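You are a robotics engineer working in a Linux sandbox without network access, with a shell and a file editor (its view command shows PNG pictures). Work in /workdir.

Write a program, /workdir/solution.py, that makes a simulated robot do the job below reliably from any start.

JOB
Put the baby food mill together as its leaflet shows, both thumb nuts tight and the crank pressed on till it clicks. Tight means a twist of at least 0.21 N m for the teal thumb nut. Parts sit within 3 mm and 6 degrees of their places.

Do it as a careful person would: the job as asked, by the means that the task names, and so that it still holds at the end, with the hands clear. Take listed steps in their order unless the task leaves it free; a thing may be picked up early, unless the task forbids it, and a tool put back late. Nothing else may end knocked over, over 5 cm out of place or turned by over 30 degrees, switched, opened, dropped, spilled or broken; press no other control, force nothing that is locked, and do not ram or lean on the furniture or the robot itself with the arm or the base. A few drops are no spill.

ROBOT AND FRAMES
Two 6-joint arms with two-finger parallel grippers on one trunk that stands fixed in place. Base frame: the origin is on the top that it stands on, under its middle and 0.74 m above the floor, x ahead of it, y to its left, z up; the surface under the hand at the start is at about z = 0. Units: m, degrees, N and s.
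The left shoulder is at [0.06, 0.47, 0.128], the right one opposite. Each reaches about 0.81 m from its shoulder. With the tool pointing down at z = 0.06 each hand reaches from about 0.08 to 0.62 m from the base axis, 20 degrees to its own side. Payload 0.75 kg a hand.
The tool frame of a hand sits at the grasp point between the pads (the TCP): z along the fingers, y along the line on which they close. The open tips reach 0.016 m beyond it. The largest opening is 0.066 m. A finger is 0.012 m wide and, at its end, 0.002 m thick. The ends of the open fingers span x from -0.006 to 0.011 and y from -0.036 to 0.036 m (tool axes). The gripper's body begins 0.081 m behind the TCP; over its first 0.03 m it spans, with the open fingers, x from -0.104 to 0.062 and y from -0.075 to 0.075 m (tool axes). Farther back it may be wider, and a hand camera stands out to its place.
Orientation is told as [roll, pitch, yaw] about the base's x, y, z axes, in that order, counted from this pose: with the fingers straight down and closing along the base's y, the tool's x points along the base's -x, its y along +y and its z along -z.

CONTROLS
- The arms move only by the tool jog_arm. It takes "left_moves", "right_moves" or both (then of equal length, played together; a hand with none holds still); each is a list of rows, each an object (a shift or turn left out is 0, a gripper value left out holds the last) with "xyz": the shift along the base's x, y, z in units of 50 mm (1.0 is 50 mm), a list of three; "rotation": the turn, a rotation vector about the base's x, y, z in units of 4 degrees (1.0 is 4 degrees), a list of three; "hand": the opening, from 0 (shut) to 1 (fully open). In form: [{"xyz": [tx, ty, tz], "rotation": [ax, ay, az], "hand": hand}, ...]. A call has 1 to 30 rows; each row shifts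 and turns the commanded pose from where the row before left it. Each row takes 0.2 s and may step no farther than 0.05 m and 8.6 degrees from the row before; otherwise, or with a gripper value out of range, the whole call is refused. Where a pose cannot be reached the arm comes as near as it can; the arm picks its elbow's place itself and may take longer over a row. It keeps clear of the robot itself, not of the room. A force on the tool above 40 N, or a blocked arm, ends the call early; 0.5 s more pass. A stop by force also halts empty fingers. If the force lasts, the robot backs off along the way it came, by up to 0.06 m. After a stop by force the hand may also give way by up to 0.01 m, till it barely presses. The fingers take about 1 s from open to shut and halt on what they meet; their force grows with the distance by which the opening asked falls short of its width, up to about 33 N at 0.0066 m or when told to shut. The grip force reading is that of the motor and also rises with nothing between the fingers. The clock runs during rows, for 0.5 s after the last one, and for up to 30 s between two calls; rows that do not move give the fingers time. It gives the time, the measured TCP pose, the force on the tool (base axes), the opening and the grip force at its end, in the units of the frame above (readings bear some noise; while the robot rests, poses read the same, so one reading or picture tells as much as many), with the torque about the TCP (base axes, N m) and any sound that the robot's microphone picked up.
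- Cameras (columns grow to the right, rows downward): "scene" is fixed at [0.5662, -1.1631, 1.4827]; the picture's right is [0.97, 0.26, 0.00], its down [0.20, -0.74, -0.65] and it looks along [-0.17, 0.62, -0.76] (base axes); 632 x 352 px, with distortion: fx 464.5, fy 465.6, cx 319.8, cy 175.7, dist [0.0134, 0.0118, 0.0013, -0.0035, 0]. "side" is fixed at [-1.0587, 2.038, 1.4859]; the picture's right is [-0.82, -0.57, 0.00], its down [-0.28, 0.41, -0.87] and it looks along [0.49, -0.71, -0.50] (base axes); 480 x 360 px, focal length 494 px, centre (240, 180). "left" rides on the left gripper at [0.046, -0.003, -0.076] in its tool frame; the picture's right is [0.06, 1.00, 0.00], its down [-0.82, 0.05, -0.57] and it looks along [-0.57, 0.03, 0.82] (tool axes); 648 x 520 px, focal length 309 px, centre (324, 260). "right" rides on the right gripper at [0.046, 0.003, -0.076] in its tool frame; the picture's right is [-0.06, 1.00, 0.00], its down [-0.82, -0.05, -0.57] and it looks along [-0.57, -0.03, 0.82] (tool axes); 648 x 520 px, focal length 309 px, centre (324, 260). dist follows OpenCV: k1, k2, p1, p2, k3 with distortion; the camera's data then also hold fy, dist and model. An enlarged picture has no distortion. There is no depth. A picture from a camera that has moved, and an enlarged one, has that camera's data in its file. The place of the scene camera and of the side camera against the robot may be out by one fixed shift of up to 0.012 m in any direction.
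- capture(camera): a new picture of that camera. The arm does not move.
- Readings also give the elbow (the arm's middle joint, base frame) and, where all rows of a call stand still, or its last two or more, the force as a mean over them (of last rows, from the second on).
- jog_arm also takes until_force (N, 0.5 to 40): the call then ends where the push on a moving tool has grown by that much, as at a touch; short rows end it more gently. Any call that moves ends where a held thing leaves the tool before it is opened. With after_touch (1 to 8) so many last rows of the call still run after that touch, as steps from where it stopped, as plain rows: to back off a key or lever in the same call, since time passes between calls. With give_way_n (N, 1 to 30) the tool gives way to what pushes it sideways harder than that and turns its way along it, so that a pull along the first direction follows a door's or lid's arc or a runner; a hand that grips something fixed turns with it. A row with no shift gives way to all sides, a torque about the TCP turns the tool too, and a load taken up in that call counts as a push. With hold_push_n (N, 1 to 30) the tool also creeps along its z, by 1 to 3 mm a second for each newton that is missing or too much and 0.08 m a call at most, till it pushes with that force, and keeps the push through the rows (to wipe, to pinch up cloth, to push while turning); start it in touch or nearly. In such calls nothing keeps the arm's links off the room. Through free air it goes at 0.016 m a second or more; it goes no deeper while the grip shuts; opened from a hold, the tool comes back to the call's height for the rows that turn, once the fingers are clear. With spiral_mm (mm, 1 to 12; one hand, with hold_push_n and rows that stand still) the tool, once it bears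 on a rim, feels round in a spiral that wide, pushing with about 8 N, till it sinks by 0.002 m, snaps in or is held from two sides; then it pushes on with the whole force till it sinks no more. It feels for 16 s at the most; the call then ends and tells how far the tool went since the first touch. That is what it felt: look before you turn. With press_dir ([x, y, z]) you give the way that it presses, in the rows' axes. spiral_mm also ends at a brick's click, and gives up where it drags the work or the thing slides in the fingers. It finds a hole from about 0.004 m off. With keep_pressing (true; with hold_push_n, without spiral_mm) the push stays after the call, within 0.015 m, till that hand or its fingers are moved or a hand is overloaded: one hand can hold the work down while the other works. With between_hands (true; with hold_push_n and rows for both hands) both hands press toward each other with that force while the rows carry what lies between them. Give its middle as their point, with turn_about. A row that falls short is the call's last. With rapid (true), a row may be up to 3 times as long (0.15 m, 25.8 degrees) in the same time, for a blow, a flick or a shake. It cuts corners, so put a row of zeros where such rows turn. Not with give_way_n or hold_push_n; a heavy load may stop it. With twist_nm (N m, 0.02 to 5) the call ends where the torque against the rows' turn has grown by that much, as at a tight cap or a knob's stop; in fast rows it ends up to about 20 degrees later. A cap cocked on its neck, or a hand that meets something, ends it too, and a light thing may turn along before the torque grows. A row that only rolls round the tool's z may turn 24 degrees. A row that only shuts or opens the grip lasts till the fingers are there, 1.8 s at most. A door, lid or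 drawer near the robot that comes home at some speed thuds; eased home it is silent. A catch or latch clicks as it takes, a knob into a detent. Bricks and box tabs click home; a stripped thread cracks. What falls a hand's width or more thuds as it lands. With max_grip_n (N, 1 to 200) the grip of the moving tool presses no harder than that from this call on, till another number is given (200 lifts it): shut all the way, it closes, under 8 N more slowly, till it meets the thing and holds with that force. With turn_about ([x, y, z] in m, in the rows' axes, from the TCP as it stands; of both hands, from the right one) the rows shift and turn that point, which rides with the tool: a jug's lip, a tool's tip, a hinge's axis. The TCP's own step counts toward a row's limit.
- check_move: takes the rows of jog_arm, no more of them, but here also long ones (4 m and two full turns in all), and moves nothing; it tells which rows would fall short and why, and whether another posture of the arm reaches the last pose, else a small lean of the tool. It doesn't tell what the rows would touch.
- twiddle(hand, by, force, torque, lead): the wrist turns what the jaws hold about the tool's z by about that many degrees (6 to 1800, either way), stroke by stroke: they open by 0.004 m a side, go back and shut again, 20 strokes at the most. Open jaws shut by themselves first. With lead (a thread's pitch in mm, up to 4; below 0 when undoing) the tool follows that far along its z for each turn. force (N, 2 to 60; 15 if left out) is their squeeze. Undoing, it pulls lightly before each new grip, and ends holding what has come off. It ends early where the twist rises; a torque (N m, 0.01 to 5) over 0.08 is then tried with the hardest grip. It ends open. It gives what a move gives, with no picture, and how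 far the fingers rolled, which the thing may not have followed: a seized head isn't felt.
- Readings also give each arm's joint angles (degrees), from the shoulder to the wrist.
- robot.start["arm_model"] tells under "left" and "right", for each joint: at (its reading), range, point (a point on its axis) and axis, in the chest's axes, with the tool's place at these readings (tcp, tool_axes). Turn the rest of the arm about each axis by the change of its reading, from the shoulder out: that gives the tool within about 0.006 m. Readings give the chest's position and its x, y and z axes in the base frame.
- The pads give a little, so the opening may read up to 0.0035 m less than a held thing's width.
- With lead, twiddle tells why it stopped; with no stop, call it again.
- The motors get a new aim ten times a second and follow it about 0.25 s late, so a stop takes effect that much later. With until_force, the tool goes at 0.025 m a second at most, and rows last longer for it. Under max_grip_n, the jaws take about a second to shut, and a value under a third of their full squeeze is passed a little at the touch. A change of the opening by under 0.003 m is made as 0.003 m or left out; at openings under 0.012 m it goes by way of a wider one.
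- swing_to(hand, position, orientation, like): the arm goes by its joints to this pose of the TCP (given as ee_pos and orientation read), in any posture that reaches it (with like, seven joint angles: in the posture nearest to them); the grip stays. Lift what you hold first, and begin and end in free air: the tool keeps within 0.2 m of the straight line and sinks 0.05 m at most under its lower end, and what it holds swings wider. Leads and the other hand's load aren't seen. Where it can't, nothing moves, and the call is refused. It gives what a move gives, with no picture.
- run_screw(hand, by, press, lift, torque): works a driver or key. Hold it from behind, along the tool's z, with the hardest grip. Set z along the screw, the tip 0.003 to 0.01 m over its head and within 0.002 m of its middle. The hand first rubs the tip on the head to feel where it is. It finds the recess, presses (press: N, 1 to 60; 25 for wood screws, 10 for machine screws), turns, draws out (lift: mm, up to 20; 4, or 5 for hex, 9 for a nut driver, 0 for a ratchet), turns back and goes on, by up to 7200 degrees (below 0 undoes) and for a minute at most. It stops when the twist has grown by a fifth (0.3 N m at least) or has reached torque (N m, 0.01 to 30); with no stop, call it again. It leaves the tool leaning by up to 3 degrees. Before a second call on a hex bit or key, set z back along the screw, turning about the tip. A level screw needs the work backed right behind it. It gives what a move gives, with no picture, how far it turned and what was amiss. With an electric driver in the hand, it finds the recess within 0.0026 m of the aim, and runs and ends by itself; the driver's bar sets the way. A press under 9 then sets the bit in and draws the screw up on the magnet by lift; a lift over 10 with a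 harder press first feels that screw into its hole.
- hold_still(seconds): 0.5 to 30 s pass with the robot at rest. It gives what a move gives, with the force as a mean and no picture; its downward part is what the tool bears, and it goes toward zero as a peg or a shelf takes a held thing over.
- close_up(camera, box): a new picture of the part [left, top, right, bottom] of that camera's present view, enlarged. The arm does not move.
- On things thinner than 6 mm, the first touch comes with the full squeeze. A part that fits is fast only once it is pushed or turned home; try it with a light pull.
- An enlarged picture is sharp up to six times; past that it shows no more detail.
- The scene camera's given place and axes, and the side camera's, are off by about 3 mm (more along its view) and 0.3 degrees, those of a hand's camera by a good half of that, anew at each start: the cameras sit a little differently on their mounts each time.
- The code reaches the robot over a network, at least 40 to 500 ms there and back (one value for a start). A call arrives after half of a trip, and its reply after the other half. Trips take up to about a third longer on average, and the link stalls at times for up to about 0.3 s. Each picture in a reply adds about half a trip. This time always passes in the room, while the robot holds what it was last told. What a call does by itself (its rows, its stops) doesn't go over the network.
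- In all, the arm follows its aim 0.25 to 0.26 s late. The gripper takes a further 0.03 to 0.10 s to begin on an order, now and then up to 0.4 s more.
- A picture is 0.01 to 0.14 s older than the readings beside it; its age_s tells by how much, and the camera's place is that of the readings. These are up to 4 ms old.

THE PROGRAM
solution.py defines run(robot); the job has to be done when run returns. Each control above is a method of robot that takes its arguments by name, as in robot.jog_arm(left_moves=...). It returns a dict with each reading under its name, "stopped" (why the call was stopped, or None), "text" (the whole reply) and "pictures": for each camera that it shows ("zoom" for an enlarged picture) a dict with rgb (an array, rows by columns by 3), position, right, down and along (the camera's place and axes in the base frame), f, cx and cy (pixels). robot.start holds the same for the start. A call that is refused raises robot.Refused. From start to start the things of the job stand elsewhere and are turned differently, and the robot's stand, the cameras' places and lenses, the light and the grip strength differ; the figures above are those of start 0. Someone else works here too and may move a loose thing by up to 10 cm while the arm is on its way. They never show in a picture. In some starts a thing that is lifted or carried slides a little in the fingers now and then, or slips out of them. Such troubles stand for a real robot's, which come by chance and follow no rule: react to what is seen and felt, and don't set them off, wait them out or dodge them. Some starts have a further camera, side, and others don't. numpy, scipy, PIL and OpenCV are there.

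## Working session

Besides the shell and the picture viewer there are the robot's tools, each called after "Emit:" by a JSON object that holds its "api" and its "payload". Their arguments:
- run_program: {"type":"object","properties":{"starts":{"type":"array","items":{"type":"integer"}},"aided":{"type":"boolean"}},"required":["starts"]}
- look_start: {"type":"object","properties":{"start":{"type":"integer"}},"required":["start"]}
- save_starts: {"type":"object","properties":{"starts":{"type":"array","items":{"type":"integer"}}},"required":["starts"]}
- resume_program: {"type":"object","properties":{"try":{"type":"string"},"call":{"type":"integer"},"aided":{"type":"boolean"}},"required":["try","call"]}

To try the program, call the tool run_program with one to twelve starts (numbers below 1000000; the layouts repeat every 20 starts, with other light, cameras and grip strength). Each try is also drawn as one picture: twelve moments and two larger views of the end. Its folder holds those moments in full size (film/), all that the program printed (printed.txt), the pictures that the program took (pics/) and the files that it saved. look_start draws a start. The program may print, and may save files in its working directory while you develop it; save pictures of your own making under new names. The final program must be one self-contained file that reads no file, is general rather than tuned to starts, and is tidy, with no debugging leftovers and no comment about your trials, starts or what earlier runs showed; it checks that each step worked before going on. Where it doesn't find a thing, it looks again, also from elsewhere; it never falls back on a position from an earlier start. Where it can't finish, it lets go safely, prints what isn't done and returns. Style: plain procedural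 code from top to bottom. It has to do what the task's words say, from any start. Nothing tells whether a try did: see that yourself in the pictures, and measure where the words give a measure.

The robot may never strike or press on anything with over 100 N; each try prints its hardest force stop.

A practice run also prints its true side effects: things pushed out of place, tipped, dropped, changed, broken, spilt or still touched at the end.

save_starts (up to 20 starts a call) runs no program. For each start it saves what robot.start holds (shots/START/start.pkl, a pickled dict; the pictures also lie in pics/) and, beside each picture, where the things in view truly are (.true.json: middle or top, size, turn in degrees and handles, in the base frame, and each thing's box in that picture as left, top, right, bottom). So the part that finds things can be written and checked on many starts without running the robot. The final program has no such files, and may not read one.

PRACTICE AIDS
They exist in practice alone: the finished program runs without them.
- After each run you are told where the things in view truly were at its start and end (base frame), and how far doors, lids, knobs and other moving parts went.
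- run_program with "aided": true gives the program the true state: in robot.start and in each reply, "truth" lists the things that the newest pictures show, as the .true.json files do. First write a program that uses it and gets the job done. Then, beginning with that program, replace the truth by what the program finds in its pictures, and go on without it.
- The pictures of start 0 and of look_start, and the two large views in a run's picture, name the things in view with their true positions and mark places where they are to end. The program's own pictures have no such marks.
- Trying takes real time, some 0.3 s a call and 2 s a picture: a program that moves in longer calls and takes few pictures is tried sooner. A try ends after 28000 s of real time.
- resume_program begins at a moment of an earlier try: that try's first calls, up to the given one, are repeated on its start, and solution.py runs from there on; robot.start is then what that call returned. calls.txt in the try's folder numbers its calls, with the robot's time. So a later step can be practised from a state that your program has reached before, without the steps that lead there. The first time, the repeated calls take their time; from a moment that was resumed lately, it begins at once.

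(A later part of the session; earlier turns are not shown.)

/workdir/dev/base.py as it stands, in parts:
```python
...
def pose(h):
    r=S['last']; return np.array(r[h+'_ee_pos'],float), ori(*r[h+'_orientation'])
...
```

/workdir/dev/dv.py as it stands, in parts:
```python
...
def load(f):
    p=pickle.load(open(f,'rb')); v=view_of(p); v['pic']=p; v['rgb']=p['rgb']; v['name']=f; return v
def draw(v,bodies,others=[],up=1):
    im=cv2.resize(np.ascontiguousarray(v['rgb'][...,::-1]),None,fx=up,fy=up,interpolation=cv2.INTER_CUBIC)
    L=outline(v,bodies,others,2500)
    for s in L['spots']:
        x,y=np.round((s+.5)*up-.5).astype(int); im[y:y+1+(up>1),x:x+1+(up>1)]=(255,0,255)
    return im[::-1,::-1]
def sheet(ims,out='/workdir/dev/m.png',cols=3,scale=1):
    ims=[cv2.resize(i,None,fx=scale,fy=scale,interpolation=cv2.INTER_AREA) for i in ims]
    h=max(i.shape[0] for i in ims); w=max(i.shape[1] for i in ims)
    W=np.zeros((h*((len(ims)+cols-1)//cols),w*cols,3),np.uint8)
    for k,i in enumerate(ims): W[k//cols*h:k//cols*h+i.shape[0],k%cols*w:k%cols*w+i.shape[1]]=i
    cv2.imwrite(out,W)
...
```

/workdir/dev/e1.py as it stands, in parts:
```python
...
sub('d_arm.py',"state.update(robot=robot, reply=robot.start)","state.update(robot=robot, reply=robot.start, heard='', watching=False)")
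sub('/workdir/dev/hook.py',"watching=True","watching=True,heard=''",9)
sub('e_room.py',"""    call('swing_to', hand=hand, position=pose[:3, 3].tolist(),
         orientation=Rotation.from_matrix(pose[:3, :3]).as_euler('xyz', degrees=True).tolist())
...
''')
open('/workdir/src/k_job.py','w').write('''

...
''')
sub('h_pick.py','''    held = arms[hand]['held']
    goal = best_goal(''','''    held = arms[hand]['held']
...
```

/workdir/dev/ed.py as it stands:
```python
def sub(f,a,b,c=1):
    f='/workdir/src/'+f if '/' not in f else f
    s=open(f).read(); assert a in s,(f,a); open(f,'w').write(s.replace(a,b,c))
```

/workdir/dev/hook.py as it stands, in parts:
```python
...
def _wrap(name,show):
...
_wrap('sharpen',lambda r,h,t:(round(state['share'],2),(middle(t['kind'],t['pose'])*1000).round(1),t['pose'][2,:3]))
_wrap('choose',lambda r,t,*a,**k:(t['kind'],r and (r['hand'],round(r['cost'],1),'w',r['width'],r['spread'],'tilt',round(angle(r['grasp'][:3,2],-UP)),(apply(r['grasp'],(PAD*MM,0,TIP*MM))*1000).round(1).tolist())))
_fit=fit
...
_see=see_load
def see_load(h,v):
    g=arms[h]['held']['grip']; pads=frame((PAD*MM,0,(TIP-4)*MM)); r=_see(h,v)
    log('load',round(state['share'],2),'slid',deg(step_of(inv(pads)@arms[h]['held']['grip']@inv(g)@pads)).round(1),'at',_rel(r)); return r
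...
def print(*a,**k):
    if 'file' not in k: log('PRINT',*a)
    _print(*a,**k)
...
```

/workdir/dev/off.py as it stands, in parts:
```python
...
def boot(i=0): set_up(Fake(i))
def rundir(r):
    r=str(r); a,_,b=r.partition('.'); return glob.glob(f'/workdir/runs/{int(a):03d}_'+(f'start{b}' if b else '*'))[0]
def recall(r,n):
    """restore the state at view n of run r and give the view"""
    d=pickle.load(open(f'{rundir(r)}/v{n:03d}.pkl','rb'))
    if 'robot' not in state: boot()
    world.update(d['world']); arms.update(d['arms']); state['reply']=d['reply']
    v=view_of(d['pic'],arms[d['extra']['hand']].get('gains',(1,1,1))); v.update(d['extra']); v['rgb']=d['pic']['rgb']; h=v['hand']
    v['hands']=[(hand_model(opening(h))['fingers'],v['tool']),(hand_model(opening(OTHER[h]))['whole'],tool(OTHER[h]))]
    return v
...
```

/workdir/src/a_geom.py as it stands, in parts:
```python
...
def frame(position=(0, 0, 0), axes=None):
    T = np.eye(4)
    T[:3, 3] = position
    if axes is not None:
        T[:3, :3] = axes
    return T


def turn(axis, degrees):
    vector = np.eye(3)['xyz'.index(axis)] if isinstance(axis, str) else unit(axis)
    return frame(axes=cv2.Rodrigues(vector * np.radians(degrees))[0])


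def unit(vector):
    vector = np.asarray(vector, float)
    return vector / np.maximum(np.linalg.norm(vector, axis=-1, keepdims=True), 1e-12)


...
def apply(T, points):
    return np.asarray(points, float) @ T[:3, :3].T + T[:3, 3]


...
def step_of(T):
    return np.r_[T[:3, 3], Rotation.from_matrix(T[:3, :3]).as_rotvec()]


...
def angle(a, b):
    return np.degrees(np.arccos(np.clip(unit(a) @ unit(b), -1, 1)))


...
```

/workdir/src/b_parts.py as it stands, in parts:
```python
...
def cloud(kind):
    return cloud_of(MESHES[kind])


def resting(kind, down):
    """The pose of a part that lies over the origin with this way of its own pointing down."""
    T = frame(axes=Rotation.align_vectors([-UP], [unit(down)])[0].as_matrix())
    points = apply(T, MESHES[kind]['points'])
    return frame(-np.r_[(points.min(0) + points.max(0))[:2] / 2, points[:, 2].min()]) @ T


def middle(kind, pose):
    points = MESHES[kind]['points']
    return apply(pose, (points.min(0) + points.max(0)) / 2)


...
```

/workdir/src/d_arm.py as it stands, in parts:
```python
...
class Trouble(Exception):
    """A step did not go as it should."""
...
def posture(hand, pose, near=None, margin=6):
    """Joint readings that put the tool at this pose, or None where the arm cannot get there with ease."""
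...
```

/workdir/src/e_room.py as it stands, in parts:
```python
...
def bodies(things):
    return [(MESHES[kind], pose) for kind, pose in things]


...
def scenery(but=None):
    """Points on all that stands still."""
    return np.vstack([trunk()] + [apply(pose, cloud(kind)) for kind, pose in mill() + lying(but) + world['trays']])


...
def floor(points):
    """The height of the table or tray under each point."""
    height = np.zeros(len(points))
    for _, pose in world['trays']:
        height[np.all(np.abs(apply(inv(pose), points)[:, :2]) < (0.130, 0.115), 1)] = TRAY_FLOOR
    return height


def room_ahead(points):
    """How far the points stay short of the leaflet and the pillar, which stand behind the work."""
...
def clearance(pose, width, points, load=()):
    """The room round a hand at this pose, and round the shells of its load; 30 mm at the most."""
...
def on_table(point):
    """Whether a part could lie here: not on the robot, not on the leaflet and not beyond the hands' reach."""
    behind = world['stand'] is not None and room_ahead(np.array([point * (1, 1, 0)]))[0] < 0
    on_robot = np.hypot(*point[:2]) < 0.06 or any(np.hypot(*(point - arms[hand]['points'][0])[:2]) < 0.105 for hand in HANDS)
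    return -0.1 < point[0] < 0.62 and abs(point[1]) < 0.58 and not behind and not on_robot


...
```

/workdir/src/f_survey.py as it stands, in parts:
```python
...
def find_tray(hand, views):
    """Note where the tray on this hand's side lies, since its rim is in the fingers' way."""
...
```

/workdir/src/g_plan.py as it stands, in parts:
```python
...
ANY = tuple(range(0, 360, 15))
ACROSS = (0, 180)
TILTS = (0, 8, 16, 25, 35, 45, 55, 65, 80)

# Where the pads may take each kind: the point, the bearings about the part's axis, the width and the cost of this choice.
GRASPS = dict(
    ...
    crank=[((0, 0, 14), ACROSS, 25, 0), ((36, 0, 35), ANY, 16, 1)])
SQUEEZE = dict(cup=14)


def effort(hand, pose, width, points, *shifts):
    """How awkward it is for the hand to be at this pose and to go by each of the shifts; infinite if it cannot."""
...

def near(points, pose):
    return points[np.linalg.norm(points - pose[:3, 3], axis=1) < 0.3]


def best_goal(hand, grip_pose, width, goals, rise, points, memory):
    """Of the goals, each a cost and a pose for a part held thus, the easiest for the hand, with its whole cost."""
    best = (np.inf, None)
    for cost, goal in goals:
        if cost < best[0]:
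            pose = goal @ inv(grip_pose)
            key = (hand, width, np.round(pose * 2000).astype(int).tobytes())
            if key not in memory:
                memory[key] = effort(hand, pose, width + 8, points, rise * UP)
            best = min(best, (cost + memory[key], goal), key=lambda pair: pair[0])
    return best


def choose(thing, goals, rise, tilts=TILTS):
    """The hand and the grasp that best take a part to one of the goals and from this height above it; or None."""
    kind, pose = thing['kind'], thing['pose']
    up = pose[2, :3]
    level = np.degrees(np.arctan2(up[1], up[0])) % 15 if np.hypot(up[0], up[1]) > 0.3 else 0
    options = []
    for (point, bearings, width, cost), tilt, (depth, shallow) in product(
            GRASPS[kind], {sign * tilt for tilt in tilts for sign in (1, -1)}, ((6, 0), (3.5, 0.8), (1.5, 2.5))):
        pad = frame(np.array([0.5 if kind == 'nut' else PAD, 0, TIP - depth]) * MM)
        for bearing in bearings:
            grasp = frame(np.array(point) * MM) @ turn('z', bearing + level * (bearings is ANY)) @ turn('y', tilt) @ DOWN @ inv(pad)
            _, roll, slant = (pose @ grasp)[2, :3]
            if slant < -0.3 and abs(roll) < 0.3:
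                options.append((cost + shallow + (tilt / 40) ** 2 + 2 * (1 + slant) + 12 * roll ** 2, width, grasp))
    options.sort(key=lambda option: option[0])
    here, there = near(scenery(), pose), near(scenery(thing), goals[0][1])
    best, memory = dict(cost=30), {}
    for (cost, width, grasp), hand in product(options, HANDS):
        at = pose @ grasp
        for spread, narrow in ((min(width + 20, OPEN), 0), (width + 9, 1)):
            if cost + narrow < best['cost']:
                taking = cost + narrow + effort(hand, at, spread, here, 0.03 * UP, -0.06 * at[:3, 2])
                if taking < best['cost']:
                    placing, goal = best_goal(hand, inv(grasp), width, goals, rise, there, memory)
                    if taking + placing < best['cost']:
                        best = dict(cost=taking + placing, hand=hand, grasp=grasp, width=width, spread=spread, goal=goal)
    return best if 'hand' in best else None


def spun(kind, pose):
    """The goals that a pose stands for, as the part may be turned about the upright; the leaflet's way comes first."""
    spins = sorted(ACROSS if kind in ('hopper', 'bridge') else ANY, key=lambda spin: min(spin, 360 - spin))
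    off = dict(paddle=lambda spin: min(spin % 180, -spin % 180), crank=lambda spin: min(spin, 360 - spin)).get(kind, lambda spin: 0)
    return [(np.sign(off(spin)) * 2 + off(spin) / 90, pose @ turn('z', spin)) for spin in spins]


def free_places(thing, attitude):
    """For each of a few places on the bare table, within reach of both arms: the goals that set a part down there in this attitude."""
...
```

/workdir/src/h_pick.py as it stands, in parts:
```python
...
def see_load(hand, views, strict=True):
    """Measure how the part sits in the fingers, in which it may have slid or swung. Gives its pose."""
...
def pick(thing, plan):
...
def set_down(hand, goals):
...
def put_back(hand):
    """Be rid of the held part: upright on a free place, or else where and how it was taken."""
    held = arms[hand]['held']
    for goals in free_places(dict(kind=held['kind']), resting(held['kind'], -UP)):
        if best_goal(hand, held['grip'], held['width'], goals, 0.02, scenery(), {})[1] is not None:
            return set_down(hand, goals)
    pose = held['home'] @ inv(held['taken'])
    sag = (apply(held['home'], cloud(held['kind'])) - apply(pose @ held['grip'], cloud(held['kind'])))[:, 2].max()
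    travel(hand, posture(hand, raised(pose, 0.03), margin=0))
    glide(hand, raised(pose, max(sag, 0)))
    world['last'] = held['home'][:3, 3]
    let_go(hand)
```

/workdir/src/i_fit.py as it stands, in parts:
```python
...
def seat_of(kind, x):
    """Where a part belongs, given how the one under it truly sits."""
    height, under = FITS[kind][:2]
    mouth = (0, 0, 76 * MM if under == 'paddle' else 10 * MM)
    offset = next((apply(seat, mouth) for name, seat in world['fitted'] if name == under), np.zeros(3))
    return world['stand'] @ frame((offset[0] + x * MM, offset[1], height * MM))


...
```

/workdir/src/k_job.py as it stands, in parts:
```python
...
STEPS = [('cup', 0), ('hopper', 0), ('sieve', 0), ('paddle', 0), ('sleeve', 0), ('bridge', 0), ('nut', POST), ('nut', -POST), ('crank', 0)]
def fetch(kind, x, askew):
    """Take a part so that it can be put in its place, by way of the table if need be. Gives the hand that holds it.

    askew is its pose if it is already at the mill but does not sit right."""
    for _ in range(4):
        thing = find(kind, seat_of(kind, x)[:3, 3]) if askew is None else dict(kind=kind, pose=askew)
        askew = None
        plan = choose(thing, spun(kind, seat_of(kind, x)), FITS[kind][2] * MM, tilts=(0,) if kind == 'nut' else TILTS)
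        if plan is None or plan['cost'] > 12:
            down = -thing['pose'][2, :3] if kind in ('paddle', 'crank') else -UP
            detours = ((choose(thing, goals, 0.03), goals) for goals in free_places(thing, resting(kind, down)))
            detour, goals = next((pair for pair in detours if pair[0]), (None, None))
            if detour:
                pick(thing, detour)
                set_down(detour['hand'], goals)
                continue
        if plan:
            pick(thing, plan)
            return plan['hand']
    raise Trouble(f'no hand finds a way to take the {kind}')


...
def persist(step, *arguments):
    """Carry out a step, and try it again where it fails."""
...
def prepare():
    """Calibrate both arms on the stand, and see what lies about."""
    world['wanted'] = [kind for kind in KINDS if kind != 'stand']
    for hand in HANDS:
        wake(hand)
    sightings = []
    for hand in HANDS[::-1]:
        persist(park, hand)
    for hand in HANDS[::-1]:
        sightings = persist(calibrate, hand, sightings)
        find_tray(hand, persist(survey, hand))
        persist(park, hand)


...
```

```bash
cd /workdir; for d in runs/036*; do echo "== $d"; sed -n '/MARK prep/,$p' $d/log.txt | grep -E "inspect|!!" | cut -c1-110; sed -n '/MARK seen/,$p' $d/log.txt | awk 'NR>1{printf "%s:%s ",$4,$5}'; echo; done; cat > dev/r4.py <<'E'
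exec(open('/workdir/dev/off.py').read())
def recall_mark(r,name):
    if 'robot' not in state: boot()
    d=pickle.load(open(f'{rundir(r)}/mark_{name}.pkl','rb')); world.update(d['world']); arms.update(d['arms'])
def plan_all(r,only=None):
    recall_mark(r,'seen'); out=[]; t0=time.time()
    for k,x in STEPS:
        ths=[t for t in world['loose'] if t['kind']==k]
        if not ths: out.append(k+' UNSEEN'); world['fitted'].append((k,inv(world['stand'])@seat_of(k,x))); continue
        th=min(ths,key=lambda thing: np.linalg.norm(thing['pose'][:3, 3] - seat_of(k,x)[:3,3]) + max(0, 0.75 - thing['score']) * 3)
        goal=seat_of(k,x); p=None
        if only is None or k in only:
            kw=dict(tilts=(0,)) if k=='nut' else {}
            p=choose(th,spun(k,goal),FITS[k][2]*MM,**kw); s=k
            if p is None or p['cost']>12:
                s+=f"({p and round(p['cost'])})"
                for goals in free_places(th,resting(k,-th['pose'][2,:3] if k in('crank','paddle') else (0,0,-1))):
                    d=choose(th,goals,0.03)
                    if d:
                        s+=f" via{(d['goal'][:2,3]*1000).round().astype(int).tolist()} {d['hand'][0]}{d['cost']:.1f}"; th['pose']=d['goal']
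                        p=choose(th,spun(k,goal),FITS[k][2]*MM,**kw); break
            if p is None: out.append(s+' FAIL')
            elif p['cost']>4 or 'via' in s or k=='crank':
                out.append(f"{s} {p['hand'][0]}{p['cost']:.1f} t{angle(p['grasp'][:3,2],-UP):.0f} w{p['width']}"+(f" s{np.degrees(step_of(inv(goal)@p['goal'])[5]):.0f}" if k in('paddle','crank') else ''))
        world['fitted'].append((k,inv(world['stand'])@(p['goal'] if p else goal))); world['loose']=[t for t in world['loose'] if t is not th]
    print(r,' | '.join(out),f'{time.time()-t0:.0f}s',flush=True)
if __name__=='__main__':
    for r in sys.argv[1:]: plan_all(r)
E
(python dev/r4.py 36.29 36.30 36.37 36.22 36.23 36.34 & python dev/r4.py 36.32 36.27 36.28 36.35 36.38 36.39; wait)
```

```text
== runs/036_start22
[c48 v21 t18] inspect crank True 0.83 [213. 382.  17.] up [0.02 1.   0.02]
[c51 v22 t19] inspect paddle True 0.83 [ 439. -371.   37.] up [ 0.   -0.01  1.  ]
nut:0.9 bridge:0.88 nut:0.83 sieve:0.8 paddle:0.83 sleeve:0.77 cup:0.97 crank:0.83 hopper:0.91 
== runs/036_start23
[c48 v21 t21] inspect crank True 0.86 [249. 365.  14.] up [-0.08  1.    0.02]
[c51 v22 t22] inspect paddle True 0.76 [ 473. -297.   37.] up [0.01 0.   1.  ]
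sieve:0.28 sleeve:0.83 bridge:0.25 sieve:0.94 paddle:0.76 bridge:0.93 nut:0.8 nut:0.87 cup:0.95 crank:0.86 hopper:0.92 
== runs/036_start27
[c48 v21 t22] inspect crank True 0.84 [186. 349.  14.] up [-0.09  1.   -0.02]
[c51 v22 t23] inspect paddle True 0.86 [ 387. -312.   40.] up [-0.01  0.01  1.  ]
bridge:0.91 nut:0.8 nut:0.74 sieve:0.95 paddle:0.86 sleeve:0.85 cup:0.96 crank:0.84 hopper:0.94 
== runs/036_start28
[c48 v21 t20] inspect crank True 0.83 [227. 448.  14.] up [ 0.15  0.99 -0.02]
[c51 v22 t21] inspect paddle True 0.86 [ 439. -219.   40.] up [0.   0.01 1.  ]
sieve:0.27 nut:0.82 bridge:0.89 nut:0.87 sieve:0.97 sieve:0.41 paddle:0.86 sleeve:0.8 cup:0.88 crank:0.83 hopper:0.95 
== runs/036_start29
[c48 v21 t19] inspect crank True 0.83 [281. 444.  14.] up [ 0.28  0.96 -0.08]
[c51 v22 t19] inspect paddle True 0.77 [ 407. -321.    9.] up [-0.3  -0.94 -0.16]
sieve:0.31 paddle:0.44 bridge:0.89 sieve:0.92 paddle:0.77 sleeve:0.87 nut:0.78 nut:0.93 cup:0.95 crank:0.83 hopper:0.93 
== runs/036_start30
[c48 v21 t19] inspect crank True 0.85 [235. 435.   9.] up [-0.15  0.99 -0.02]
[c51 v22 t19] inspect paddle True 0.63 [ 429. -344.    7.] up [ 0.12 -0.99 -0.11]
bridge:0.89 nut:0.81 nut:0.72 sieve:0.91 paddle:0.63 sleeve:0.83 cup:0.97 crank:0.85 hopper:0.93 
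== runs/036_start32
[c48 v21 t19] inspect crank True 0.86 [253. 384.  13.] up [-0.09  1.    0.02]
[c52 v23 t20] inspect paddle False 0.64 [ 473. -255.   35.] up [-0.16 -0.57  0.81]
[c54 v24 t21] inspect paddle True 0.7 [ 472. -251.   35.] up [-0.15 -0.55  0.82]
nut:0.71 bridge:0.86 nut:0.71 sleeve:0.86 sleeve:0.57 crank:0.86 cup:0.91 hopper:0.92 sieve:0.95 paddle:0.7 
== runs/036_start34
[c48 v21 t20] inspect crank True 0.82 [285. 353.  13.] up [-0.08  1.    0.02]
[c51 v22 t21] inspect paddle True 0.78 [ 361. -309.   37.] up [0.01 0.01 1.  ]
nut:0.83 bridge:0.85 sieve:0.97 paddle:0.78 sleeve:0.88 nut:0.87 cup:0.84 hopper:0.92 crank:0.82 
== runs/036_start35
[c48 v21 t20] inspect crank True 0.83 [191. 310.  16.] up [-0.    1.   -0.01]
[c51 v22 t21] inspect paddle True 0.89 [ 359. -186.   40.] up [-0.01 -0.01  1.  ]
nut:0.89 bridge:0.91 nut:0.83 sieve:0.6 paddle:0.89 sleeve:0.89 cup:0.9 crank:0.83 hopper:0.94 
== runs/036_start37
[c48 v21 t20] inspect crank True 0.97 [267. 381.  25.] up [0.   0.02 1.  ]
[c51 v22 t21] inspect paddle True 0.78 [ 494. -351.    6.] up [ 0.13 -0.98 -0.11]
bridge:0.88 sieve:0.85 paddle:0.78 sleeve:0.82 nut:0.85 nut:0.8 cup:0.81 crank:0.97 hopper:0.9 
== runs/036_start38
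[c48 v21 t19] inspect crank True 0.85 [220. 310.  14.] up [-0.13  0.99 -0.02]
[c51 v22 t20] inspect paddle True 0.9 [ 400. -302.   41.] up [ 0.01 -0.01  1.  ]
nut:0.9 sleeve:0.77 bridge:0.93 nut:0.91 sieve:0.78 paddle:0.9 cup:0.94 crank:0.85 hopper:0.94 
== runs/036_start39
[c48 v21 t19] inspect crank True 0.84 [288. 480.  10.] up [-0.1  1.   0. ]
[c51 v22 t20] inspect paddle True 0.87 [ 397. -258.   40.] up [-0.   -0.01  1.  ]
bridge:0.89 sieve:0.97 paddle:0.87 sleeve:0.8 nut:0.77 nut:0.85 cup:0.83 hopper:0.93 crank:0.84 
36.29 sieve r7.3 t16 w14 | paddle(14) via[141, 43] r10.1 r15.6 t55 w8 s60 | bridge r4.2 t25 w16 | nut(None) via[145, -20] r0.0 l0.1 t0 w29 | crank(None) FAIL 52s
36.32 sieve r7.4 t16 w14 | paddle r5.0 t45 w8 s120 | bridge r4.7 t25 w16 | nut(None) via[145, -20] r8.1 r3.8 t0 w29 | nut(None) FAIL | crank(17) via[150, -47] l17.2 l8.6 t65 w16 s45 73s
36.30 paddle(15) via[114, 62] r14.6 r11.5 t65 w8 s135 | nut(None) via[115, -95] r8.7 l4.4 t0 w29 | crank(18) via[134, 6] l20.8 l13.9 t65 w16 s30 48s
36.27 nut(None) via[130, -20] r0.5 l0.9 t0 w29 | crank(15) via[135, -46] l16.9 l14.6 t65 w16 s60 34s
36.37 sieve r7.3 t16 w14 | paddle r9.9 t55 w8 s0 | bridge r6.6 t25 w16 | nut(None) via[145, -20] r0.0 l0.1 t0 w29 | crank l0.6 t8 w25 s0 37s
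36.28 sieve r7.7 t16 w14 | bridge r5.9 t25 w16 | nut r4.3 t0 w29 | nut(None) via[145, -20] r0.1 l0.2 t0 w29 | crank l9.7 t45 w16 s150 58s
36.22 nut(None) via[130, -20] r0.9 l0.8 t0 w29 | crank l8.9 t45 w16 s135 32s
36.35 nut(None) via[130, -20] r0.4 l0.8 t0 w29 | crank l10.2 t45 w16 s90 38s
36.38 nut(None) via[115, 25] r0.1 l0.8 t0 w29 | crank(14) via[127, 1] l16.2 l9.0 t65 w16 s45 28s
36.23 sieve(13) via[145, -20] r6.7 l1.5 t0 w14 | bridge r5.2 t25 w16 | nut(None) via[145, -20] r0.0 l0.1 t0 w29 | crank(None) FAIL 81s
36.39 sieve r7.8 t16 w14 | bridge r6.3 t25 w16 | nut r4.4 t0 w29 | nut(None) via[145, -20] r0.2 l0.2 t0 w29 | crank l9.3 t55 w16 s45 49s
36.34 sieve r7.7 t16 w14 | bridge r4.2 t25 w16 | nut r4.2 t0 w29 | nut(None) via[145, -20] r0.0 l0.2 t0 w29 | crank l7.7 t45 w16 s120 51s
```

```bash
cd /workdir; cat > dev/q.py <<'E'
exec(open('/workdir/dev/r4.py').read().split("if __name__")[0])
def setup(r):
    recall_mark(r,'seen')
    for k,x in STEPS[:-1]: world['fitted'].append((k,inv(world['stand'])@seat_of(k,x)))
    world['loose']=[t for t in world['loose'] if t['kind']=='crank']; return world['loose'][0]
def explain(r):
    th=setup(r); pose=th['pose']; here=near(scenery(),pose); there=near(scenery(th),world['stand'])
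    print(r,'centre',(middle('crank',pose)*1000).round(),'x',pose[:3,0],'z',pose[:3,2],'knob',(apply(pose,(0.036,0,0.035))*1000).round(),'tray',[(t[1][:2,3]*1000).round() for t in world['trays'] if t[0][0]=='l'])
    up=pose[2,:3]; level=np.degrees(np.arctan2(up[1],up[0]))%15
    for tilt in (35,45,55,65,80):
        rows=[]
        for sg in (1,-1):
          for b in ANY:
            for depth in (6,3.5,1.5):
                g=frame(np.array((36,0,35))*MM)@turn('z',b+level)@turn('y',sg*tilt)@DOWN@inv(frame(np.array([PAD,0,TIP-depth])*MM))
                at=pose@g; _,roll,slant=at[2,:3]
                if slant<-0.3 and abs(roll)<0.1:
                    q=posture('left',at)
                    if q is None: 
                        if depth==6: rows.append(f'{sg:+d} noIK')
                        continue
                    pl,goal=best_goal('left',inv(g),16,spun('crank',seat_of('crank',0)),0.032,there,{})
                    rows.append(f"{sg:+d} d{depth} room {clearance(at,25,here)*1000:.1f} e{effort('left',at,25,here,0.03*UP,-0.06*at[:3,2]):.1f} p{pl:.1f}"+(f" q{np.degrees(q).round()[2:]}" if depth==6 else ''))
        print('  ',tilt,' ; '.join(rows))
for r in sys.argv[1:]: explain(r)
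E
python dev/q.py 36.29 36.23 36.30 36.32
```

```text
36.29 centre [281. 444.  14.] x [-0.29 -0.92  0.28] z [-0.96  0.28 -0.08] knob [263. 429.  19.] tray [array([336., 326.])]
   35 +1 noIK ; -1 noIK
   45 +1 noIK ; -1 noIK
   55 +1 noIK ; -1 noIK
   65 +1 noIK ; -1 noIK
   80 +1 noIK ; -1 noIK
36.23 centre [249. 365.  14.] x [ 0.01  1.   -0.08] z [ 1.   -0.01  0.02] knob [261. 385.  13.] tray [array([330., 326.])]
   35 +1 noIK ; -1 d6 room -36.5 einf p3.3 q[113.   9.  91.   7.] ; -1 d3.5 room -33.5 einf p3.3 ; -1 d1.5 room -31.2 einf p3.3
   45 +1 noIK ; -1 d6 room -4.3 einf p3.3 q[118.   9.  83.   8.] ; -1 d3.5 room -3.6 einf p3.3 ; -1 d1.5 room -3.5 einf p3.3
   55 +1 noIK ; -1 d6 room -4.0 einf p3.9 q[123.   8.  75.   9.] ; -1 d3.5 room -3.3 einf p3.9 ; -1 d1.5 room -2.6 einf p3.9
   65 +1 d6 room -2.8 einf p3.9 q[ 130.    6.   66. -169.] ; +1 d3.5 room -2.0 einf p3.9 ; +1 d1.5 room -1.2 einf p3.9 ; -1 d6 room -3.3 einf p4.2 q[129.   6.  66.  11.] ; -1 d3.5 room -2.4 einf p4.2 ; -1 d1.5 room -1.7 einf p4.2
   80 +1 d6 room -2.1 einf p4.3 q[ 140.    3.   52. -164.] ; +1 d3.5 room -1.1 einf p4.3 ; +1 d1.5 room -0.6 einf p4.3 ; -1 d6 room -2.3 einf p4.8 q[138.   3.  52.  16.] ; -1 d3.5 room -1.3 einf p4.8 ; -1 d1.5 room -0.6 einf p4.8
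36.30 centre [235. 435.   9.] x [-0.95 -0.28 -0.15] z [-0.28  0.96 -0.02] knob [212. 441.   6.] tray [array([290., 274.])]
   35 +1 noIK ; -1 noIK
   45 +1 noIK ; -1 noIK
   55 +1 noIK ; -1 noIK
   65 +1 noIK ; -1 noIK
   80 +1 noIK ; -1 noIK
36.32 centre [253. 384.  13.] x [ 0.65  0.75 -0.09] z [ 0.76 -0.65  0.02] knob [276. 391.  11.] tray [array([336., 324.])]
   35 +1 noIK ; -1 d6 room -38.6 einf p3.3 q[111. -10.  94.  -8.] ; -1 d3.5 room -35.7 einf p3.3 ; -1 d1.5 room -33.3 einf p3.3
   45 +1 noIK ; -1 d6 room -4.4 einf p3.3 q[116.  -9.  85.  -9.] ; -1 d3.5 room -4.2 einf p3.3 ; -1 d1.5 room -3.4 einf p3.3
   55 +1 noIK ; -1 d6 room -3.4 einf p3.9 q[122.  -8.  77. -10.] ; -1 d3.5 room -3.2 einf p3.9 ; -1 d1.5 room -3.2 einf p3.9
   65 +1 d6 room -2.9 einf p3.9 q[129.  -7.  68. 168.] ; +1 d3.5 room -1.9 einf p3.9 ; +1 d1.5 room -1.1 einf p3.9 ; -1 d6 room -2.9 einf p4.2 q[128.  -7.  68. -12.] ; -1 d3.5 room -3.1 einf p4.2 ; -1 d1.5 room -2.6 einf p4.2
   80 +1 d6 room -0.4 einf p4.4 q[138.  -4.  54. 163.] ; +1 d3.5 room 0.6 einf p4.4 ; +1 d1.5 room 1.2 e6.6 p4.4 ; -1 d6 room -2.2 einf p4.8 q[137.  -4.  54. -16.] ; -1 d3.5 room -1.1 einf p4.8 ; -1 d1.5 room -0.3 einf p4.8
```

```bash
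cd /workdir; cat > dev/q2.py <<'E'
exec(open('/workdir/dev/r4.py').read().split("if __name__")[0])
ims=[]
for r in ('36.23','36.32','36.29','36.30','36.37','36.34'):
    v=recall(r,21); d=pickle.load(open(f'{rundir(r)}/mark_seen.pkl','rb'))['world']
    th=[t for t in d['loose'] if t['kind']=='crank'][0]
    ims.append(cv2.resize(draw(v,bodies([('crank',th['pose'])]+d['trays']),v['hands']),(420,337)))
sheet(ims)
E
python dev/q2.py
```

```text
(no output)
```

View /workdir/dev/m.png

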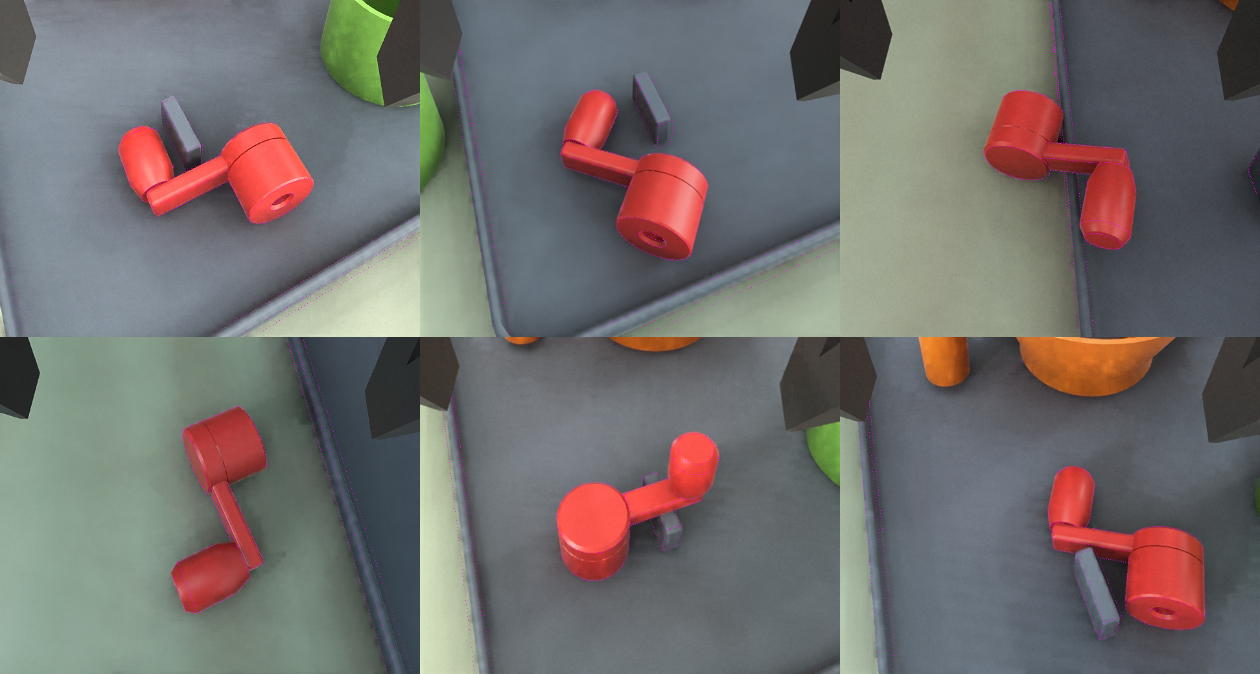

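```bash
cd /workdir; cat > dev/q.py <<'E'
exec(open('/workdir/dev/r4.py').read().split("if __name__")[0])
import glob
for d in sorted(glob.glob('runs/036*')):
    r='36.'+d.split('start')[1]; recall_mark(r,'seen')
    print(r,[(t['kind'][:3],round(t['score'],2),(middle(t['kind'],t['pose'])*1000).round().astype(int).tolist(),round(angle(t['pose'][:3,2],UP))) for t in world['loose'] if t['kind'] in('nut','sleeve','sieve','bridge') and (angle(t['pose'][:3,2],UP)>4 or t['score']<0.6)], [(t[1][:2,3]*1000).round().tolist() for t in world['trays']], (world['stand'][:2,3]*1000).round())
E
python dev/q.py
```

```text
36.22 [] [[290.0, -230.0], [288.0, 276.0]] [250.  22.]
36.23 [('sie', np.float64(0.28), [155, -570, 12], 155), ('bri', np.float64(0.25), [466, -111, 14], 79)] [[348.0, -194.0], [330.0, 326.0]] [292.  70.]
36.27 [('nut', np.float64(0.74), [277, -222, 13], 9)] [[282.0, -222.0], [290.0, 276.0]] [250.  21.]
36.28 [('sie', np.float64(0.27), [156, -565, 13], 154), ('nut', np.float64(0.82), [132, -193, 7], 13), ('nut', np.float64(0.87), [240, -332, 10], 6), ('sie', np.float64(0.41), [540, -566, 13], 153)] [[338.0, -184.0], [342.0, 322.0]] [301.  68.]
36.29 [('sie', np.float64(0.31), [153, -567, 13], 157), ('nut', np.float64(0.78), [335, -188, 10], 5)] [[340.0, -188.0], [336.0, 326.0]] [296.  70.]
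36.30 [('nut', np.float64(0.72), [280, -378, 16], 107)] [[288.0, -232.0], [290.0, 274.0]] [248.  20.]
36.32 [('nut', np.float64(0.71), [156, -179, 15], 105), ('bri', np.float64(0.86), [263, -188, 11], 5), ('nut', np.float64(0.71), [295, -340, 15], 110), ('sle', np.float64(0.57), [301, 456, 11], 92)] [[338.0, -188.0], [336.0, 324.0]] [296.  68.]
36.34 [('bri', np.float64(0.85), [267, -186, 11], 4), ('nut', np.float64(0.87), [337, -246, 15], 4)] [[342.0, -186.0], [336.0, 326.0]] [298.  70.]
36.35 [('nut', np.float64(0.89), [54, -223, 8], 4), ('nut', np.float64(0.83), [278, -229, 11], 6), ('sie', np.float64(0.6), [317, -379, 9], 1)] [[284.0, -228.0], [294.0, 272.0]] [254.  17.]
36.37 [('nut', np.float64(0.8), [304, -335, 10], 5)] [[334.0, -184.0], [332.0, 328.0]] [293.  72.]
36.38 [] [[284.0, -236.0], [292.0, 272.0]] [249.  17.]
36.39 [('bri', np.float64(0.89), [275, -189, 10], 5), ('nut', np.float64(0.77), [345, -189, 10], 5), ('nut', np.float64(0.85), [344, -341, 8], 9)] [[350.0, -190.0], [330.0, 330.0]] [295.  73.]
```

```bash
cd /workdir; python - <<'E'
exec(open('dev/ed.py').read())
s=open('src/g_plan.py').read()
a=s.index('# Where the pads may'); b=s.index('SQUEEZE =')
s=s[:a]+'''# Where the pads may take each kind: the point, the bearings about the part's axis, the cant of the hand (90 degrees to take
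# a lying part by its ends), the width and the cost of this choice.
GRASPS = dict(
    cup=[((0, 0, 34), ANY, 0, 54, 0)],
    hopper=[((x, 0, 48), ACROSS, 0, 21, 0) for x in (-POST, POST)],
    sieve=[((0, 0, 12), ANY, 0, 14, 0)],
    paddle=[((0, 0, 45), ANY, 0, 8, 0), ((0, 0, 57), ANY, 0, 8, 0.3), ((0, 0, 34), ANY, 0, 8, 0.3)],
    sleeve=[((0, 0, 15), ANY, 0, 18, 0)] + [((0, 0, 12.5), ANY, cant, 25, 1) for cant in (-90, 90)],
    bridge=[((x, 0, 8), ACROSS, 0, 16, abs(x) / 25) for x in (-24, 24, -45, 45)],
    nut=[((0, 0, 11), ANY, 0, 29, 0)],
    crank=[((0, 0, 14), ACROSS, 0, 25, 0), ((36, 0, 35), ANY, 0, 16, 1)] + [((0, 0, 11.5), ANY, cant, 23, 0) for cant in (-90, 90)])
'''+s[b:]
s=s.replace("for (point, bearings, width, cost), tilt,","for (point, bearings, cant, width, cost), tilt,")
s=s.replace("""            grasp = frame(np.array(point) * MM) @ turn('z', bearing + level * (bearings is ANY)) @ turn('y', tilt) @ DOWN @ inv(pad)
""","""            axes = turn('z', bearing + level * (bearings is ANY)) @ turn('x', cant) @ turn('y', tilt) @ DOWN
            grasp = frame(np.array(point) * MM) @ axes @ inv(pad)
""")
s=s.replace("            if slant < -0.3 and abs(roll) < 0.3:","            if slant < -0.3 and abs(roll) < 0.3 and not (cant and tilt):")
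open('src/g_plan.py','w').write(s)
sub('e_room.py','abs(point[1]) < 0.58','abs(point[1]) < 0.55')
sub('k_job.py',"""    for hand in HANDS[::-1]:
        sightings = persist(calibrate, hand, sightings)
        find_tray(hand, persist(survey, hand))
        persist(park, hand)
""","""    for hand in HANDS[::-1]:
        persist(park, OTHER[hand])
        sightings = persist(calibrate, hand, sightings)
    for hand in HANDS:
        persist(park, OTHER[hand])
        find_tray(hand, persist(survey, hand))
""")
sub('k_job.py',"""    for hand in HANDS[::-1]:
        persist(park, hand)
    for hand in HANDS[::-1]:
""","""    persist(park, 'right')
    for hand in HANDS[::-1]:
""")
E
sed -i "s/    for r in sys.argv\[1:\]: plan_all(r)/    for r in sys.argv[2:]: plan_all(r,sys.argv[1].split(','))/" dev/r4.py
(python dev/r4.py crank 36.29 36.30 36.37 36.22 36.23 36.34 & python dev/r4.py crank 36.32 36.27 36.28 36.35 36.38 36.39; wait); sed -n '/^def prepare/,/^def assemble/p' src/k_job.py
```

```text
36.32 crank(17) via[167, -35] l5.3 l11.5 t65 w16 s30 11s
36.29 crank(None) via[159, -43] l5.7 l10.2 t65 w16 s60 12s
36.27 crank(15) via[155, -29] l3.4 FAIL 10s
36.30 crank(18) via[115, -2] l6.2 l14.4 t45 w16 s45 11s
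36.37 crank l0.6 t8 w25 s0 0s
36.28 crank l9.7 t45 w16 s150 4s
36.22 crank l8.9 t45 w16 s135 4s
36.35 crank l10.2 t45 w16 s90 3s
36.23 crank(None) via[162, -41] l1.6 l11.4 t65 w16 s30 8s
36.38 crank(14) via[127, 1] l16.2 l9.0 t65 w16 s45 10s
36.34 crank l7.7 t45 w16 s120 3s
36.39 crank l9.3 t55 w16 s45 3s
def prepare():
    """Calibrate both arms on the stand, and see what lies about."""
    world['wanted'] = [kind for kind in KINDS if kind != 'stand']
    for hand in HANDS:
        wake(hand)
    sightings = []
    persist(park, 'right')
    for hand in HANDS[::-1]:
        persist(park, OTHER[hand])
        sightings = persist(calibrate, hand, sightings)
    for hand in HANDS:
        persist(park, OTHER[hand])
        find_tray(hand, persist(survey, hand))


def assemble(steps):
```

```bash
cd /workdir; python - <<'E'
exec(open('dev/ed.py').read())
s=open('src/g_plan.py').read()
a=s.index('def near(')
s=s[:a]+'''def near(points, pose):
    return points[np.linalg.norm(points - pose[:3, 3], axis=1) < 0.3]


def best_goal(hand, grip_pose, width, goals, rise, points, memory):
    """Of the goals, each a cost and a pose for a part held thus, the easiest for the hand, with its whole cost."""
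    best = (np.inf, None)
    for cost, goal in goals:
        if cost < best[0]:
            pose = goal @ inv(grip_pose)
            key = (hand, width, np.round(pose * 2000).astype(int).tobytes())
            if key not in memory:
                memory[key] = effort(hand, pose, width + 8, points, rise * UP)
            best = min(best, (cost + memory[key], goal), key=lambda pair: pair[0])
    return best


@lru_cache(None)
def grasps(kind, up):
    """The grasps that come from above on a part whose own direction up is this, the cheapest first."""
    level = np.degrees(np.arctan2(up[1], up[0])) % 15 if np.hypot(up[0], up[1]) > 0.3 else 0
    tilts = (0,) if kind == 'nut' and up[2] > 0.9 else {sign * tilt for tilt in TILTS for sign in (1, -1)}
    found = []
    for (point, bearings, cant, width, cost), tilt in product(GRASPS[kind], tilts):
        for bearing in () if cant and tilt else bearings:
            axes = turn('z', bearing + level * (bearings is ANY)) @ turn('x', cant) @ turn('y', tilt) @ DOWN
            _, roll, slant = up @ axes[:3, :3]
            for depth, shallow in ((6, 0), (3.5, 0.8), (1.5, 2.5)) if slant < -0.3 and abs(roll) < 0.3 else ():
                grasp = frame(np.array(point) * MM) @ axes @ frame(np.array([-0.5 if kind == 'nut' else -PAD, 0, depth - TIP]) * MM)
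                found.append((cost + shallow + (tilt / 40) ** 2 + 2 * (1 + slant) + 12 * roll ** 2, width, grasp))
    return sorted(found, key=lambda option: option[0])


def choose(kind, pose, points, goals, rise, memory, limit=30):
    """The hand and the grasp that best take a part from this pose to one of the goals and to a height above it; or None."""
    here = np.vstack([near(points, pose), apply(pose, cloud(kind))])
    best = dict(cost=limit)
    for (cost, width, grasp), hand in product(grasps(kind, tuple(pose[2, :3].round(2))), HANDS):
        at, key = pose @ grasp, (hand, grasp.tobytes())
        for spread, narrow in ((min(width + 20, OPEN), 0), (width + 9, 1)):
            if cost + narrow + memory.get(key, goals[0][0]) < best['cost']:
                taking = cost + narrow + effort(hand, at, spread, here, 0.03 * UP, -0.06 * at[:3, 2])
                if key not in memory and taking + goals[0][0] < best['cost']:
                    memory[key] = best_goal(hand, inv(grasp), width, goals, rise, points, memory)[0]
                if taking + memory.get(key, np.inf) < best['cost']:
                    best = dict(cost=taking + memory[key], hand=hand, grasp=grasp, width=width, spread=spread)
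    return best if 'hand' in best else None


def spun(kind, pose):
    """The goals that a pose stands for, as the part may be turned about the upright; the leaflet's way comes first."""
    spins = sorted(ACROSS if kind in ('hopper', 'bridge') else ANY, key=lambda spin: min(spin, 360 - spin))
    off = dict(paddle=lambda spin: min(spin % 180, -spin % 180), crank=lambda spin: min(spin, 360 - spin)).get(kind, lambda spin: 0)
    return [(np.sign(off(spin)) * 2 + off(spin) / 90, pose @ turn('z', spin)) for spin in spins]


def free_places(kind, down, points):
    """A few poses, each with its cost, in which a part can rest on the table or a tray with this side down."""
    attitude = resting(kind, down)
    radius = np.linalg.norm(apply(attitude, MESHES[kind]['points'])[:, :2], axis=1).max()
    points = points[::3]
    needed = np.where(points[:, 2] < 0.08, radius, 0.06)
    places, chosen = [], []
    for x, y in product(np.arange(0.1, 0.46, 0.015), np.arange(-0.3, 0.35, 0.015)):
        place = np.array([[x, y, 0]])
        room = min((np.hypot(*(points - place)[:, :2].T) - needed).min(), room_ahead(place)[0] - max(radius, 0.06))
        reach = max(np.hypot(*(place - arms[hand]['points'][0])[0, :2]) for hand in HANDS)
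        if room > 0.005:
            places.append((max(0, 0.04 - room) / 0.02, max(0, reach - 0.5) / 0.03, place[0] + UP * floor(place)[0]))
    for cramped, _, place in sorted(places, key=lambda option: option[0] + option[1]):
        if len(chosen) < 8 and all(np.linalg.norm(place - other[:3, 3] + attitude[:3, 3]) > 0.08 for _, other in chosen):
            chosen.append((cramped / 2, frame(place) @ attitude))
    return chosen


def swivelled(kind, pose, degrees):
    """The pose, turned about the upright through the part's middle."""
    centre = frame(middle(kind, pose))
    return centre @ turn('z', degrees) @ inv(centre) @ pose


def plan_for(thing, goals, rise):
    """How to take a part. With it, where the part is better set down and taken anew, the goals for that."""
    kind, pose, points, memory = thing['kind'], thing['pose'], scenery(thing), {}
    direct = choose(kind, pose, points, goals, rise, memory)
    limit = direct['cost'] - DETOUR if direct else 30
    sides = [down for down in KINDS[kind][2] if abs(unit(down)[2]) < 0.5 and (pose[2, 2] < 0.7 or kind == 'crank')]
    stops = []
    for down in [-UP] * (kind != 'crank' and pose[2, 2] > -0.5) + sorted(sides, key=lambda down: down @ pose[2, :3])[:1]:
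        alike_all_round = KINDS[kind][1] and not down[0]
        for cost, place in free_places(kind, down, points) if limit > 2 else ():
            for spin in range(0, 360, 360 if alike_all_round else 30):
                onward = choose(kind, swivelled(kind, place, spin), points, goals, rise, memory, min(limit, 16))
                if onward or pose[2, 2] < -0.5:
                    stops += [(cost + (onward['cost'] if onward else 16), swivelled(kind, place, spin + more))
                              for more in (ANY if alike_all_round else (0,))]
    stops = sorted(stops, key=lambda stop: stop[0])[:120]
    detour = choose(kind, pose, points, stops, 0.03, {}, limit) if stops else None
    return (detour, stops) if detour else (direct, None)
'''
s=s.replace("SQUEEZE = dict(cup=14)\n","SQUEEZE = dict(cup=14)\nDETOUR = 4\n")
open('src/g_plan.py','w').write(s)
s=open('src/k_job.py').read()
a=s.index("        plan = choose(thing"); b=s.index("    raise Trouble(f'no hand finds")
s=s[:a]+'''        plan, stops = plan_for(thing, spun(kind, seat_of(kind, x)), FITS[kind][2] * MM)
        if plan:
            pick(thing, plan)
            if not stops:
                return plan['hand']
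            set_down(plan['hand'], stops)
'''+s[b:]
open('src/k_job.py','w').write(s)
sub('h_pick.py',"""    for goals in free_places(dict(kind=held['kind']), resting(held['kind'], -UP)):
        if best_goal(hand, held['grip'], held['width'], goals, 0.02, scenery(), {})[1] is not None:
            return set_down(hand, goals)
""","""    places = free_places(held['kind'], KINDS['crank'][2][2] if held['kind'] == 'crank' else -UP, scenery())
    goals = [(cost, swivelled(held['kind'], place, spin)) for cost, place in places for spin in ANY]
    if best_goal(hand, held['grip'], held['width'], goals, 0.02, scenery(), {})[1] is not None:
        return set_down(hand, goals)
""")
sub('/workdir/dev/hook.py',"_wrap('choose',lambda r,t,*a,**k:(t['kind'],r and (r['hand'],round(r['cost'],1),'w',r['width'],r['spread'],'tilt',round(angle(r['grasp'][:3,2],-UP)),(apply(r['grasp'],(PAD*MM,0,TIP*MM))*1000).round(1).tolist())))",
"_wrap('plan_for',lambda r,t,*a,**k:(t['kind'],'DETOUR' if r[1] else 'direct',r[0] and (r[0]['hand'],round(float(r[0]['cost']),1),'w',r[0]['width'],r[0]['spread'],'tilt',round(angle(r[0]['grasp'][:3,2],-UP)),(apply(r[0]['grasp'],(PAD*MM,0,TIP*MM))*1000).round(1).tolist())))")
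sub('/workdir/dev/hook.py',"def see_load(h,v):","def see_load(h,v,**k):")
sub('/workdir/dev/hook.py',"r=_see(h,v)","r=_see(h,v,**k)")
E
cat > dev/r4.py <<'E'
exec(open('/workdir/dev/off.py').read())
def recall_mark(r,name):
    if 'robot' not in state: boot()
    d=pickle.load(open(f'{rundir(r)}/mark_{name}.pkl','rb')); world.update(d['world']); arms.update(d['arms'])
def chain_plan(th,k,x):
    s=k[:3]; t0=time.time()
    for _ in range(4):
        goals=spun(k,seat_of(k,x)); p,stops=plan_for(th,goals,FITS[k][2]*MM)
        if not p: return s+' FAIL',None
        g=best_goal(p['hand'],inv(p['grasp']),p['width'],stops or goals,0.03 if stops else FITS[k][2]*MM,scenery(th),{})[1]
        s+=f" {p['hand'][0]}{p['cost']:.1f} t{angle(p['grasp'][:3,2],-UP):.0f}"+(f" w{p['width']}" if k=='crank' else '')
        if not stops: return (s+f' {time.time()-t0:.0f}s' if p['cost']>4 or '>' in s else ''),g
        s+=f" >{(middle(k,g)[:2]*1000).round().astype(int).tolist()}a{angle(g[:3,2],UP):.0f}"; th['pose']=g
    return s+' LOOP',None
def plan_all(r,only=None):
    recall_mark(r,'seen'); out=[]
    for t in world['loose']:
        if t['kind'] not in('crank','paddle') and t['score']>0.58: c=middle(t['kind'],t['pose']); t['pose']=frame(c*(1,1,0)+UP*floor(c[None])[0])@turn('z',np.degrees(np.arctan2(t['pose'][1,0],t['pose'][0,0])))
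    for k,x in STEPS:
        ths=[t for t in world['loose'] if t['kind']==k]
        th=min(ths,key=lambda thing: np.linalg.norm(thing['pose'][:3, 3] - seat_of(k,x)[:3,3]) + max(0, 0.75 - thing['score']) * 3); g=None
        if only is None or k in only: s,g=chain_plan(th,k,x); out+=[s]*bool(s)
        world['fitted'].append((k,inv(world['stand'])@(g if g is not None else seat_of(k,x)))); world['loose']=[t for t in world['loose'] if t is not th]
    print(r,' | '.join(out),flush=True)
if __name__=='__main__':
    for r in sys.argv[2:]: plan_all(r,None if sys.argv[1]=='all' else sys.argv[1].split(','))
E
(python dev/r4.py all 36.29 36.30 36.37 36.22 36.23 36.34 & python dev/r4.py all 36.32 36.27 36.28 36.35 36.38 36.39; wait)
```

```text
Traceback (most recent call last):
  File "/workdir/dev/r4.py", line 26, in <module>
    for r in sys.argv[2:]: plan_all(r,None if sys.argv[1]=='all' else sys.argv[1].split(','))
                           ~~~~~~~~^^^^^^^^^^^^^^^^^^^^^^^^^^^^^^^^^^^^^^^^^^^^^^^^^^^^^^^^^^
  File "/workdir/dev/r4.py", line 22, in plan_all
    if only is None or k in only: s,g=chain_plan(th,k,x); out+=[s]*bool(s)
                                      ~~~~~~~~~~^^^^^^^^
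  File "/workdir/dev/r4.py", line 8, in chain_plan
    goals=spun(k,seat_of(k,x)); p,stops=plan_for(th,goals,FITS[k][2]*MM)
                                        ~~~~~~~~^^^^^^^^^^^^^^^^^^^^^^^^
  File "/workdir/src/g_plan.py", line 124, in plan_for
    for down in [-UP] * (kind != 'crank' and pose[2, 2] > -0.5) + sorted(sides, key=lambda down: down @ pose[2, :3])[:1]:
                ~~~~~~^~~~~~~~~~~~~~~~~~~~~~~~~~~~~~~~~~~~~~~~~
TypeError: can't multiply sequence by non-int of type 'numpy.bool'
Traceback (most recent call last):
  File "/workdir/dev/r4.py", line 26, in <module>
    for r in sys.argv[2:]: plan_all(r,None if sys.argv[1]=='all' else sys.argv[1].split(','))
                           ~~~~~~~~^^^^^^^^^^^^^^^^^^^^^^^^^^^^^^^^^^^^^^^^^^^^^^^^^^^^^^^^^^
  File "/workdir/dev/r4.py", line 22, in plan_all
    if only is None or k in only: s,g=chain_plan(th,k,x); out+=[s]*bool(s)
                                      ~~~~~~~~~~^^^^^^^^
  File "/workdir/dev/r4.py", line 8, in chain_plan
    goals=spun(k,seat_of(k,x)); p,stops=plan_for(th,goals,FITS[k][2]*MM)
                                        ~~~~~~~~^^^^^^^^^^^^^^^^^^^^^^^^
  File "/workdir/src/g_plan.py", line 124, in plan_for
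    for down in [-UP] * (kind != 'crank' and pose[2, 2] > -0.5) + sorted(sides, key=lambda down: down @ pose[2, :3])[:1]:
                ~~~~~~^~~~~~~~~~~~~~~~~~~~~~~~~~~~~~~~~~~~~~~~~
TypeError: can't multiply sequence by non-int of type 'numpy.bool'
```

```bash
cd /workdir; python - <<'E'
exec(open('dev/ed.py').read())
sub('g_plan.py',"""    for down in [-UP] * (kind != 'crank' and pose[2, 2] > -0.5) + sorted(sides, key=lambda down: down @ pose[2, :3])[:1]:
""","""    for down in ([] if kind == 'crank' or pose[2, 2] < -0.5 else [-UP]) + sorted(sides, key=lambda down: down @ pose[2, :3])[:1]:
""")
E
(python dev/r4.py all 36.29 36.30 36.37 36.22 36.23 36.34 & python dev/r4.py all 36.32 36.27 36.28 36.35 36.38 36.39; wait)
```

```text
36.32 sie r2.6 t0 >[145, -15]a0 l1.4 t0 79s | pad r5.0 t45 13s | bri r4.2 t25 3s | nut r0.1 t0 >[145, -15]a0 l0.1 t0 6s | cra l11.0 t90 w23 >[100, 149]a90 l7.7 t45 w16 247s
Still running in the background as job /tmp/bash_jobs.1000/3d60d2b84835 (pid 5883).
```

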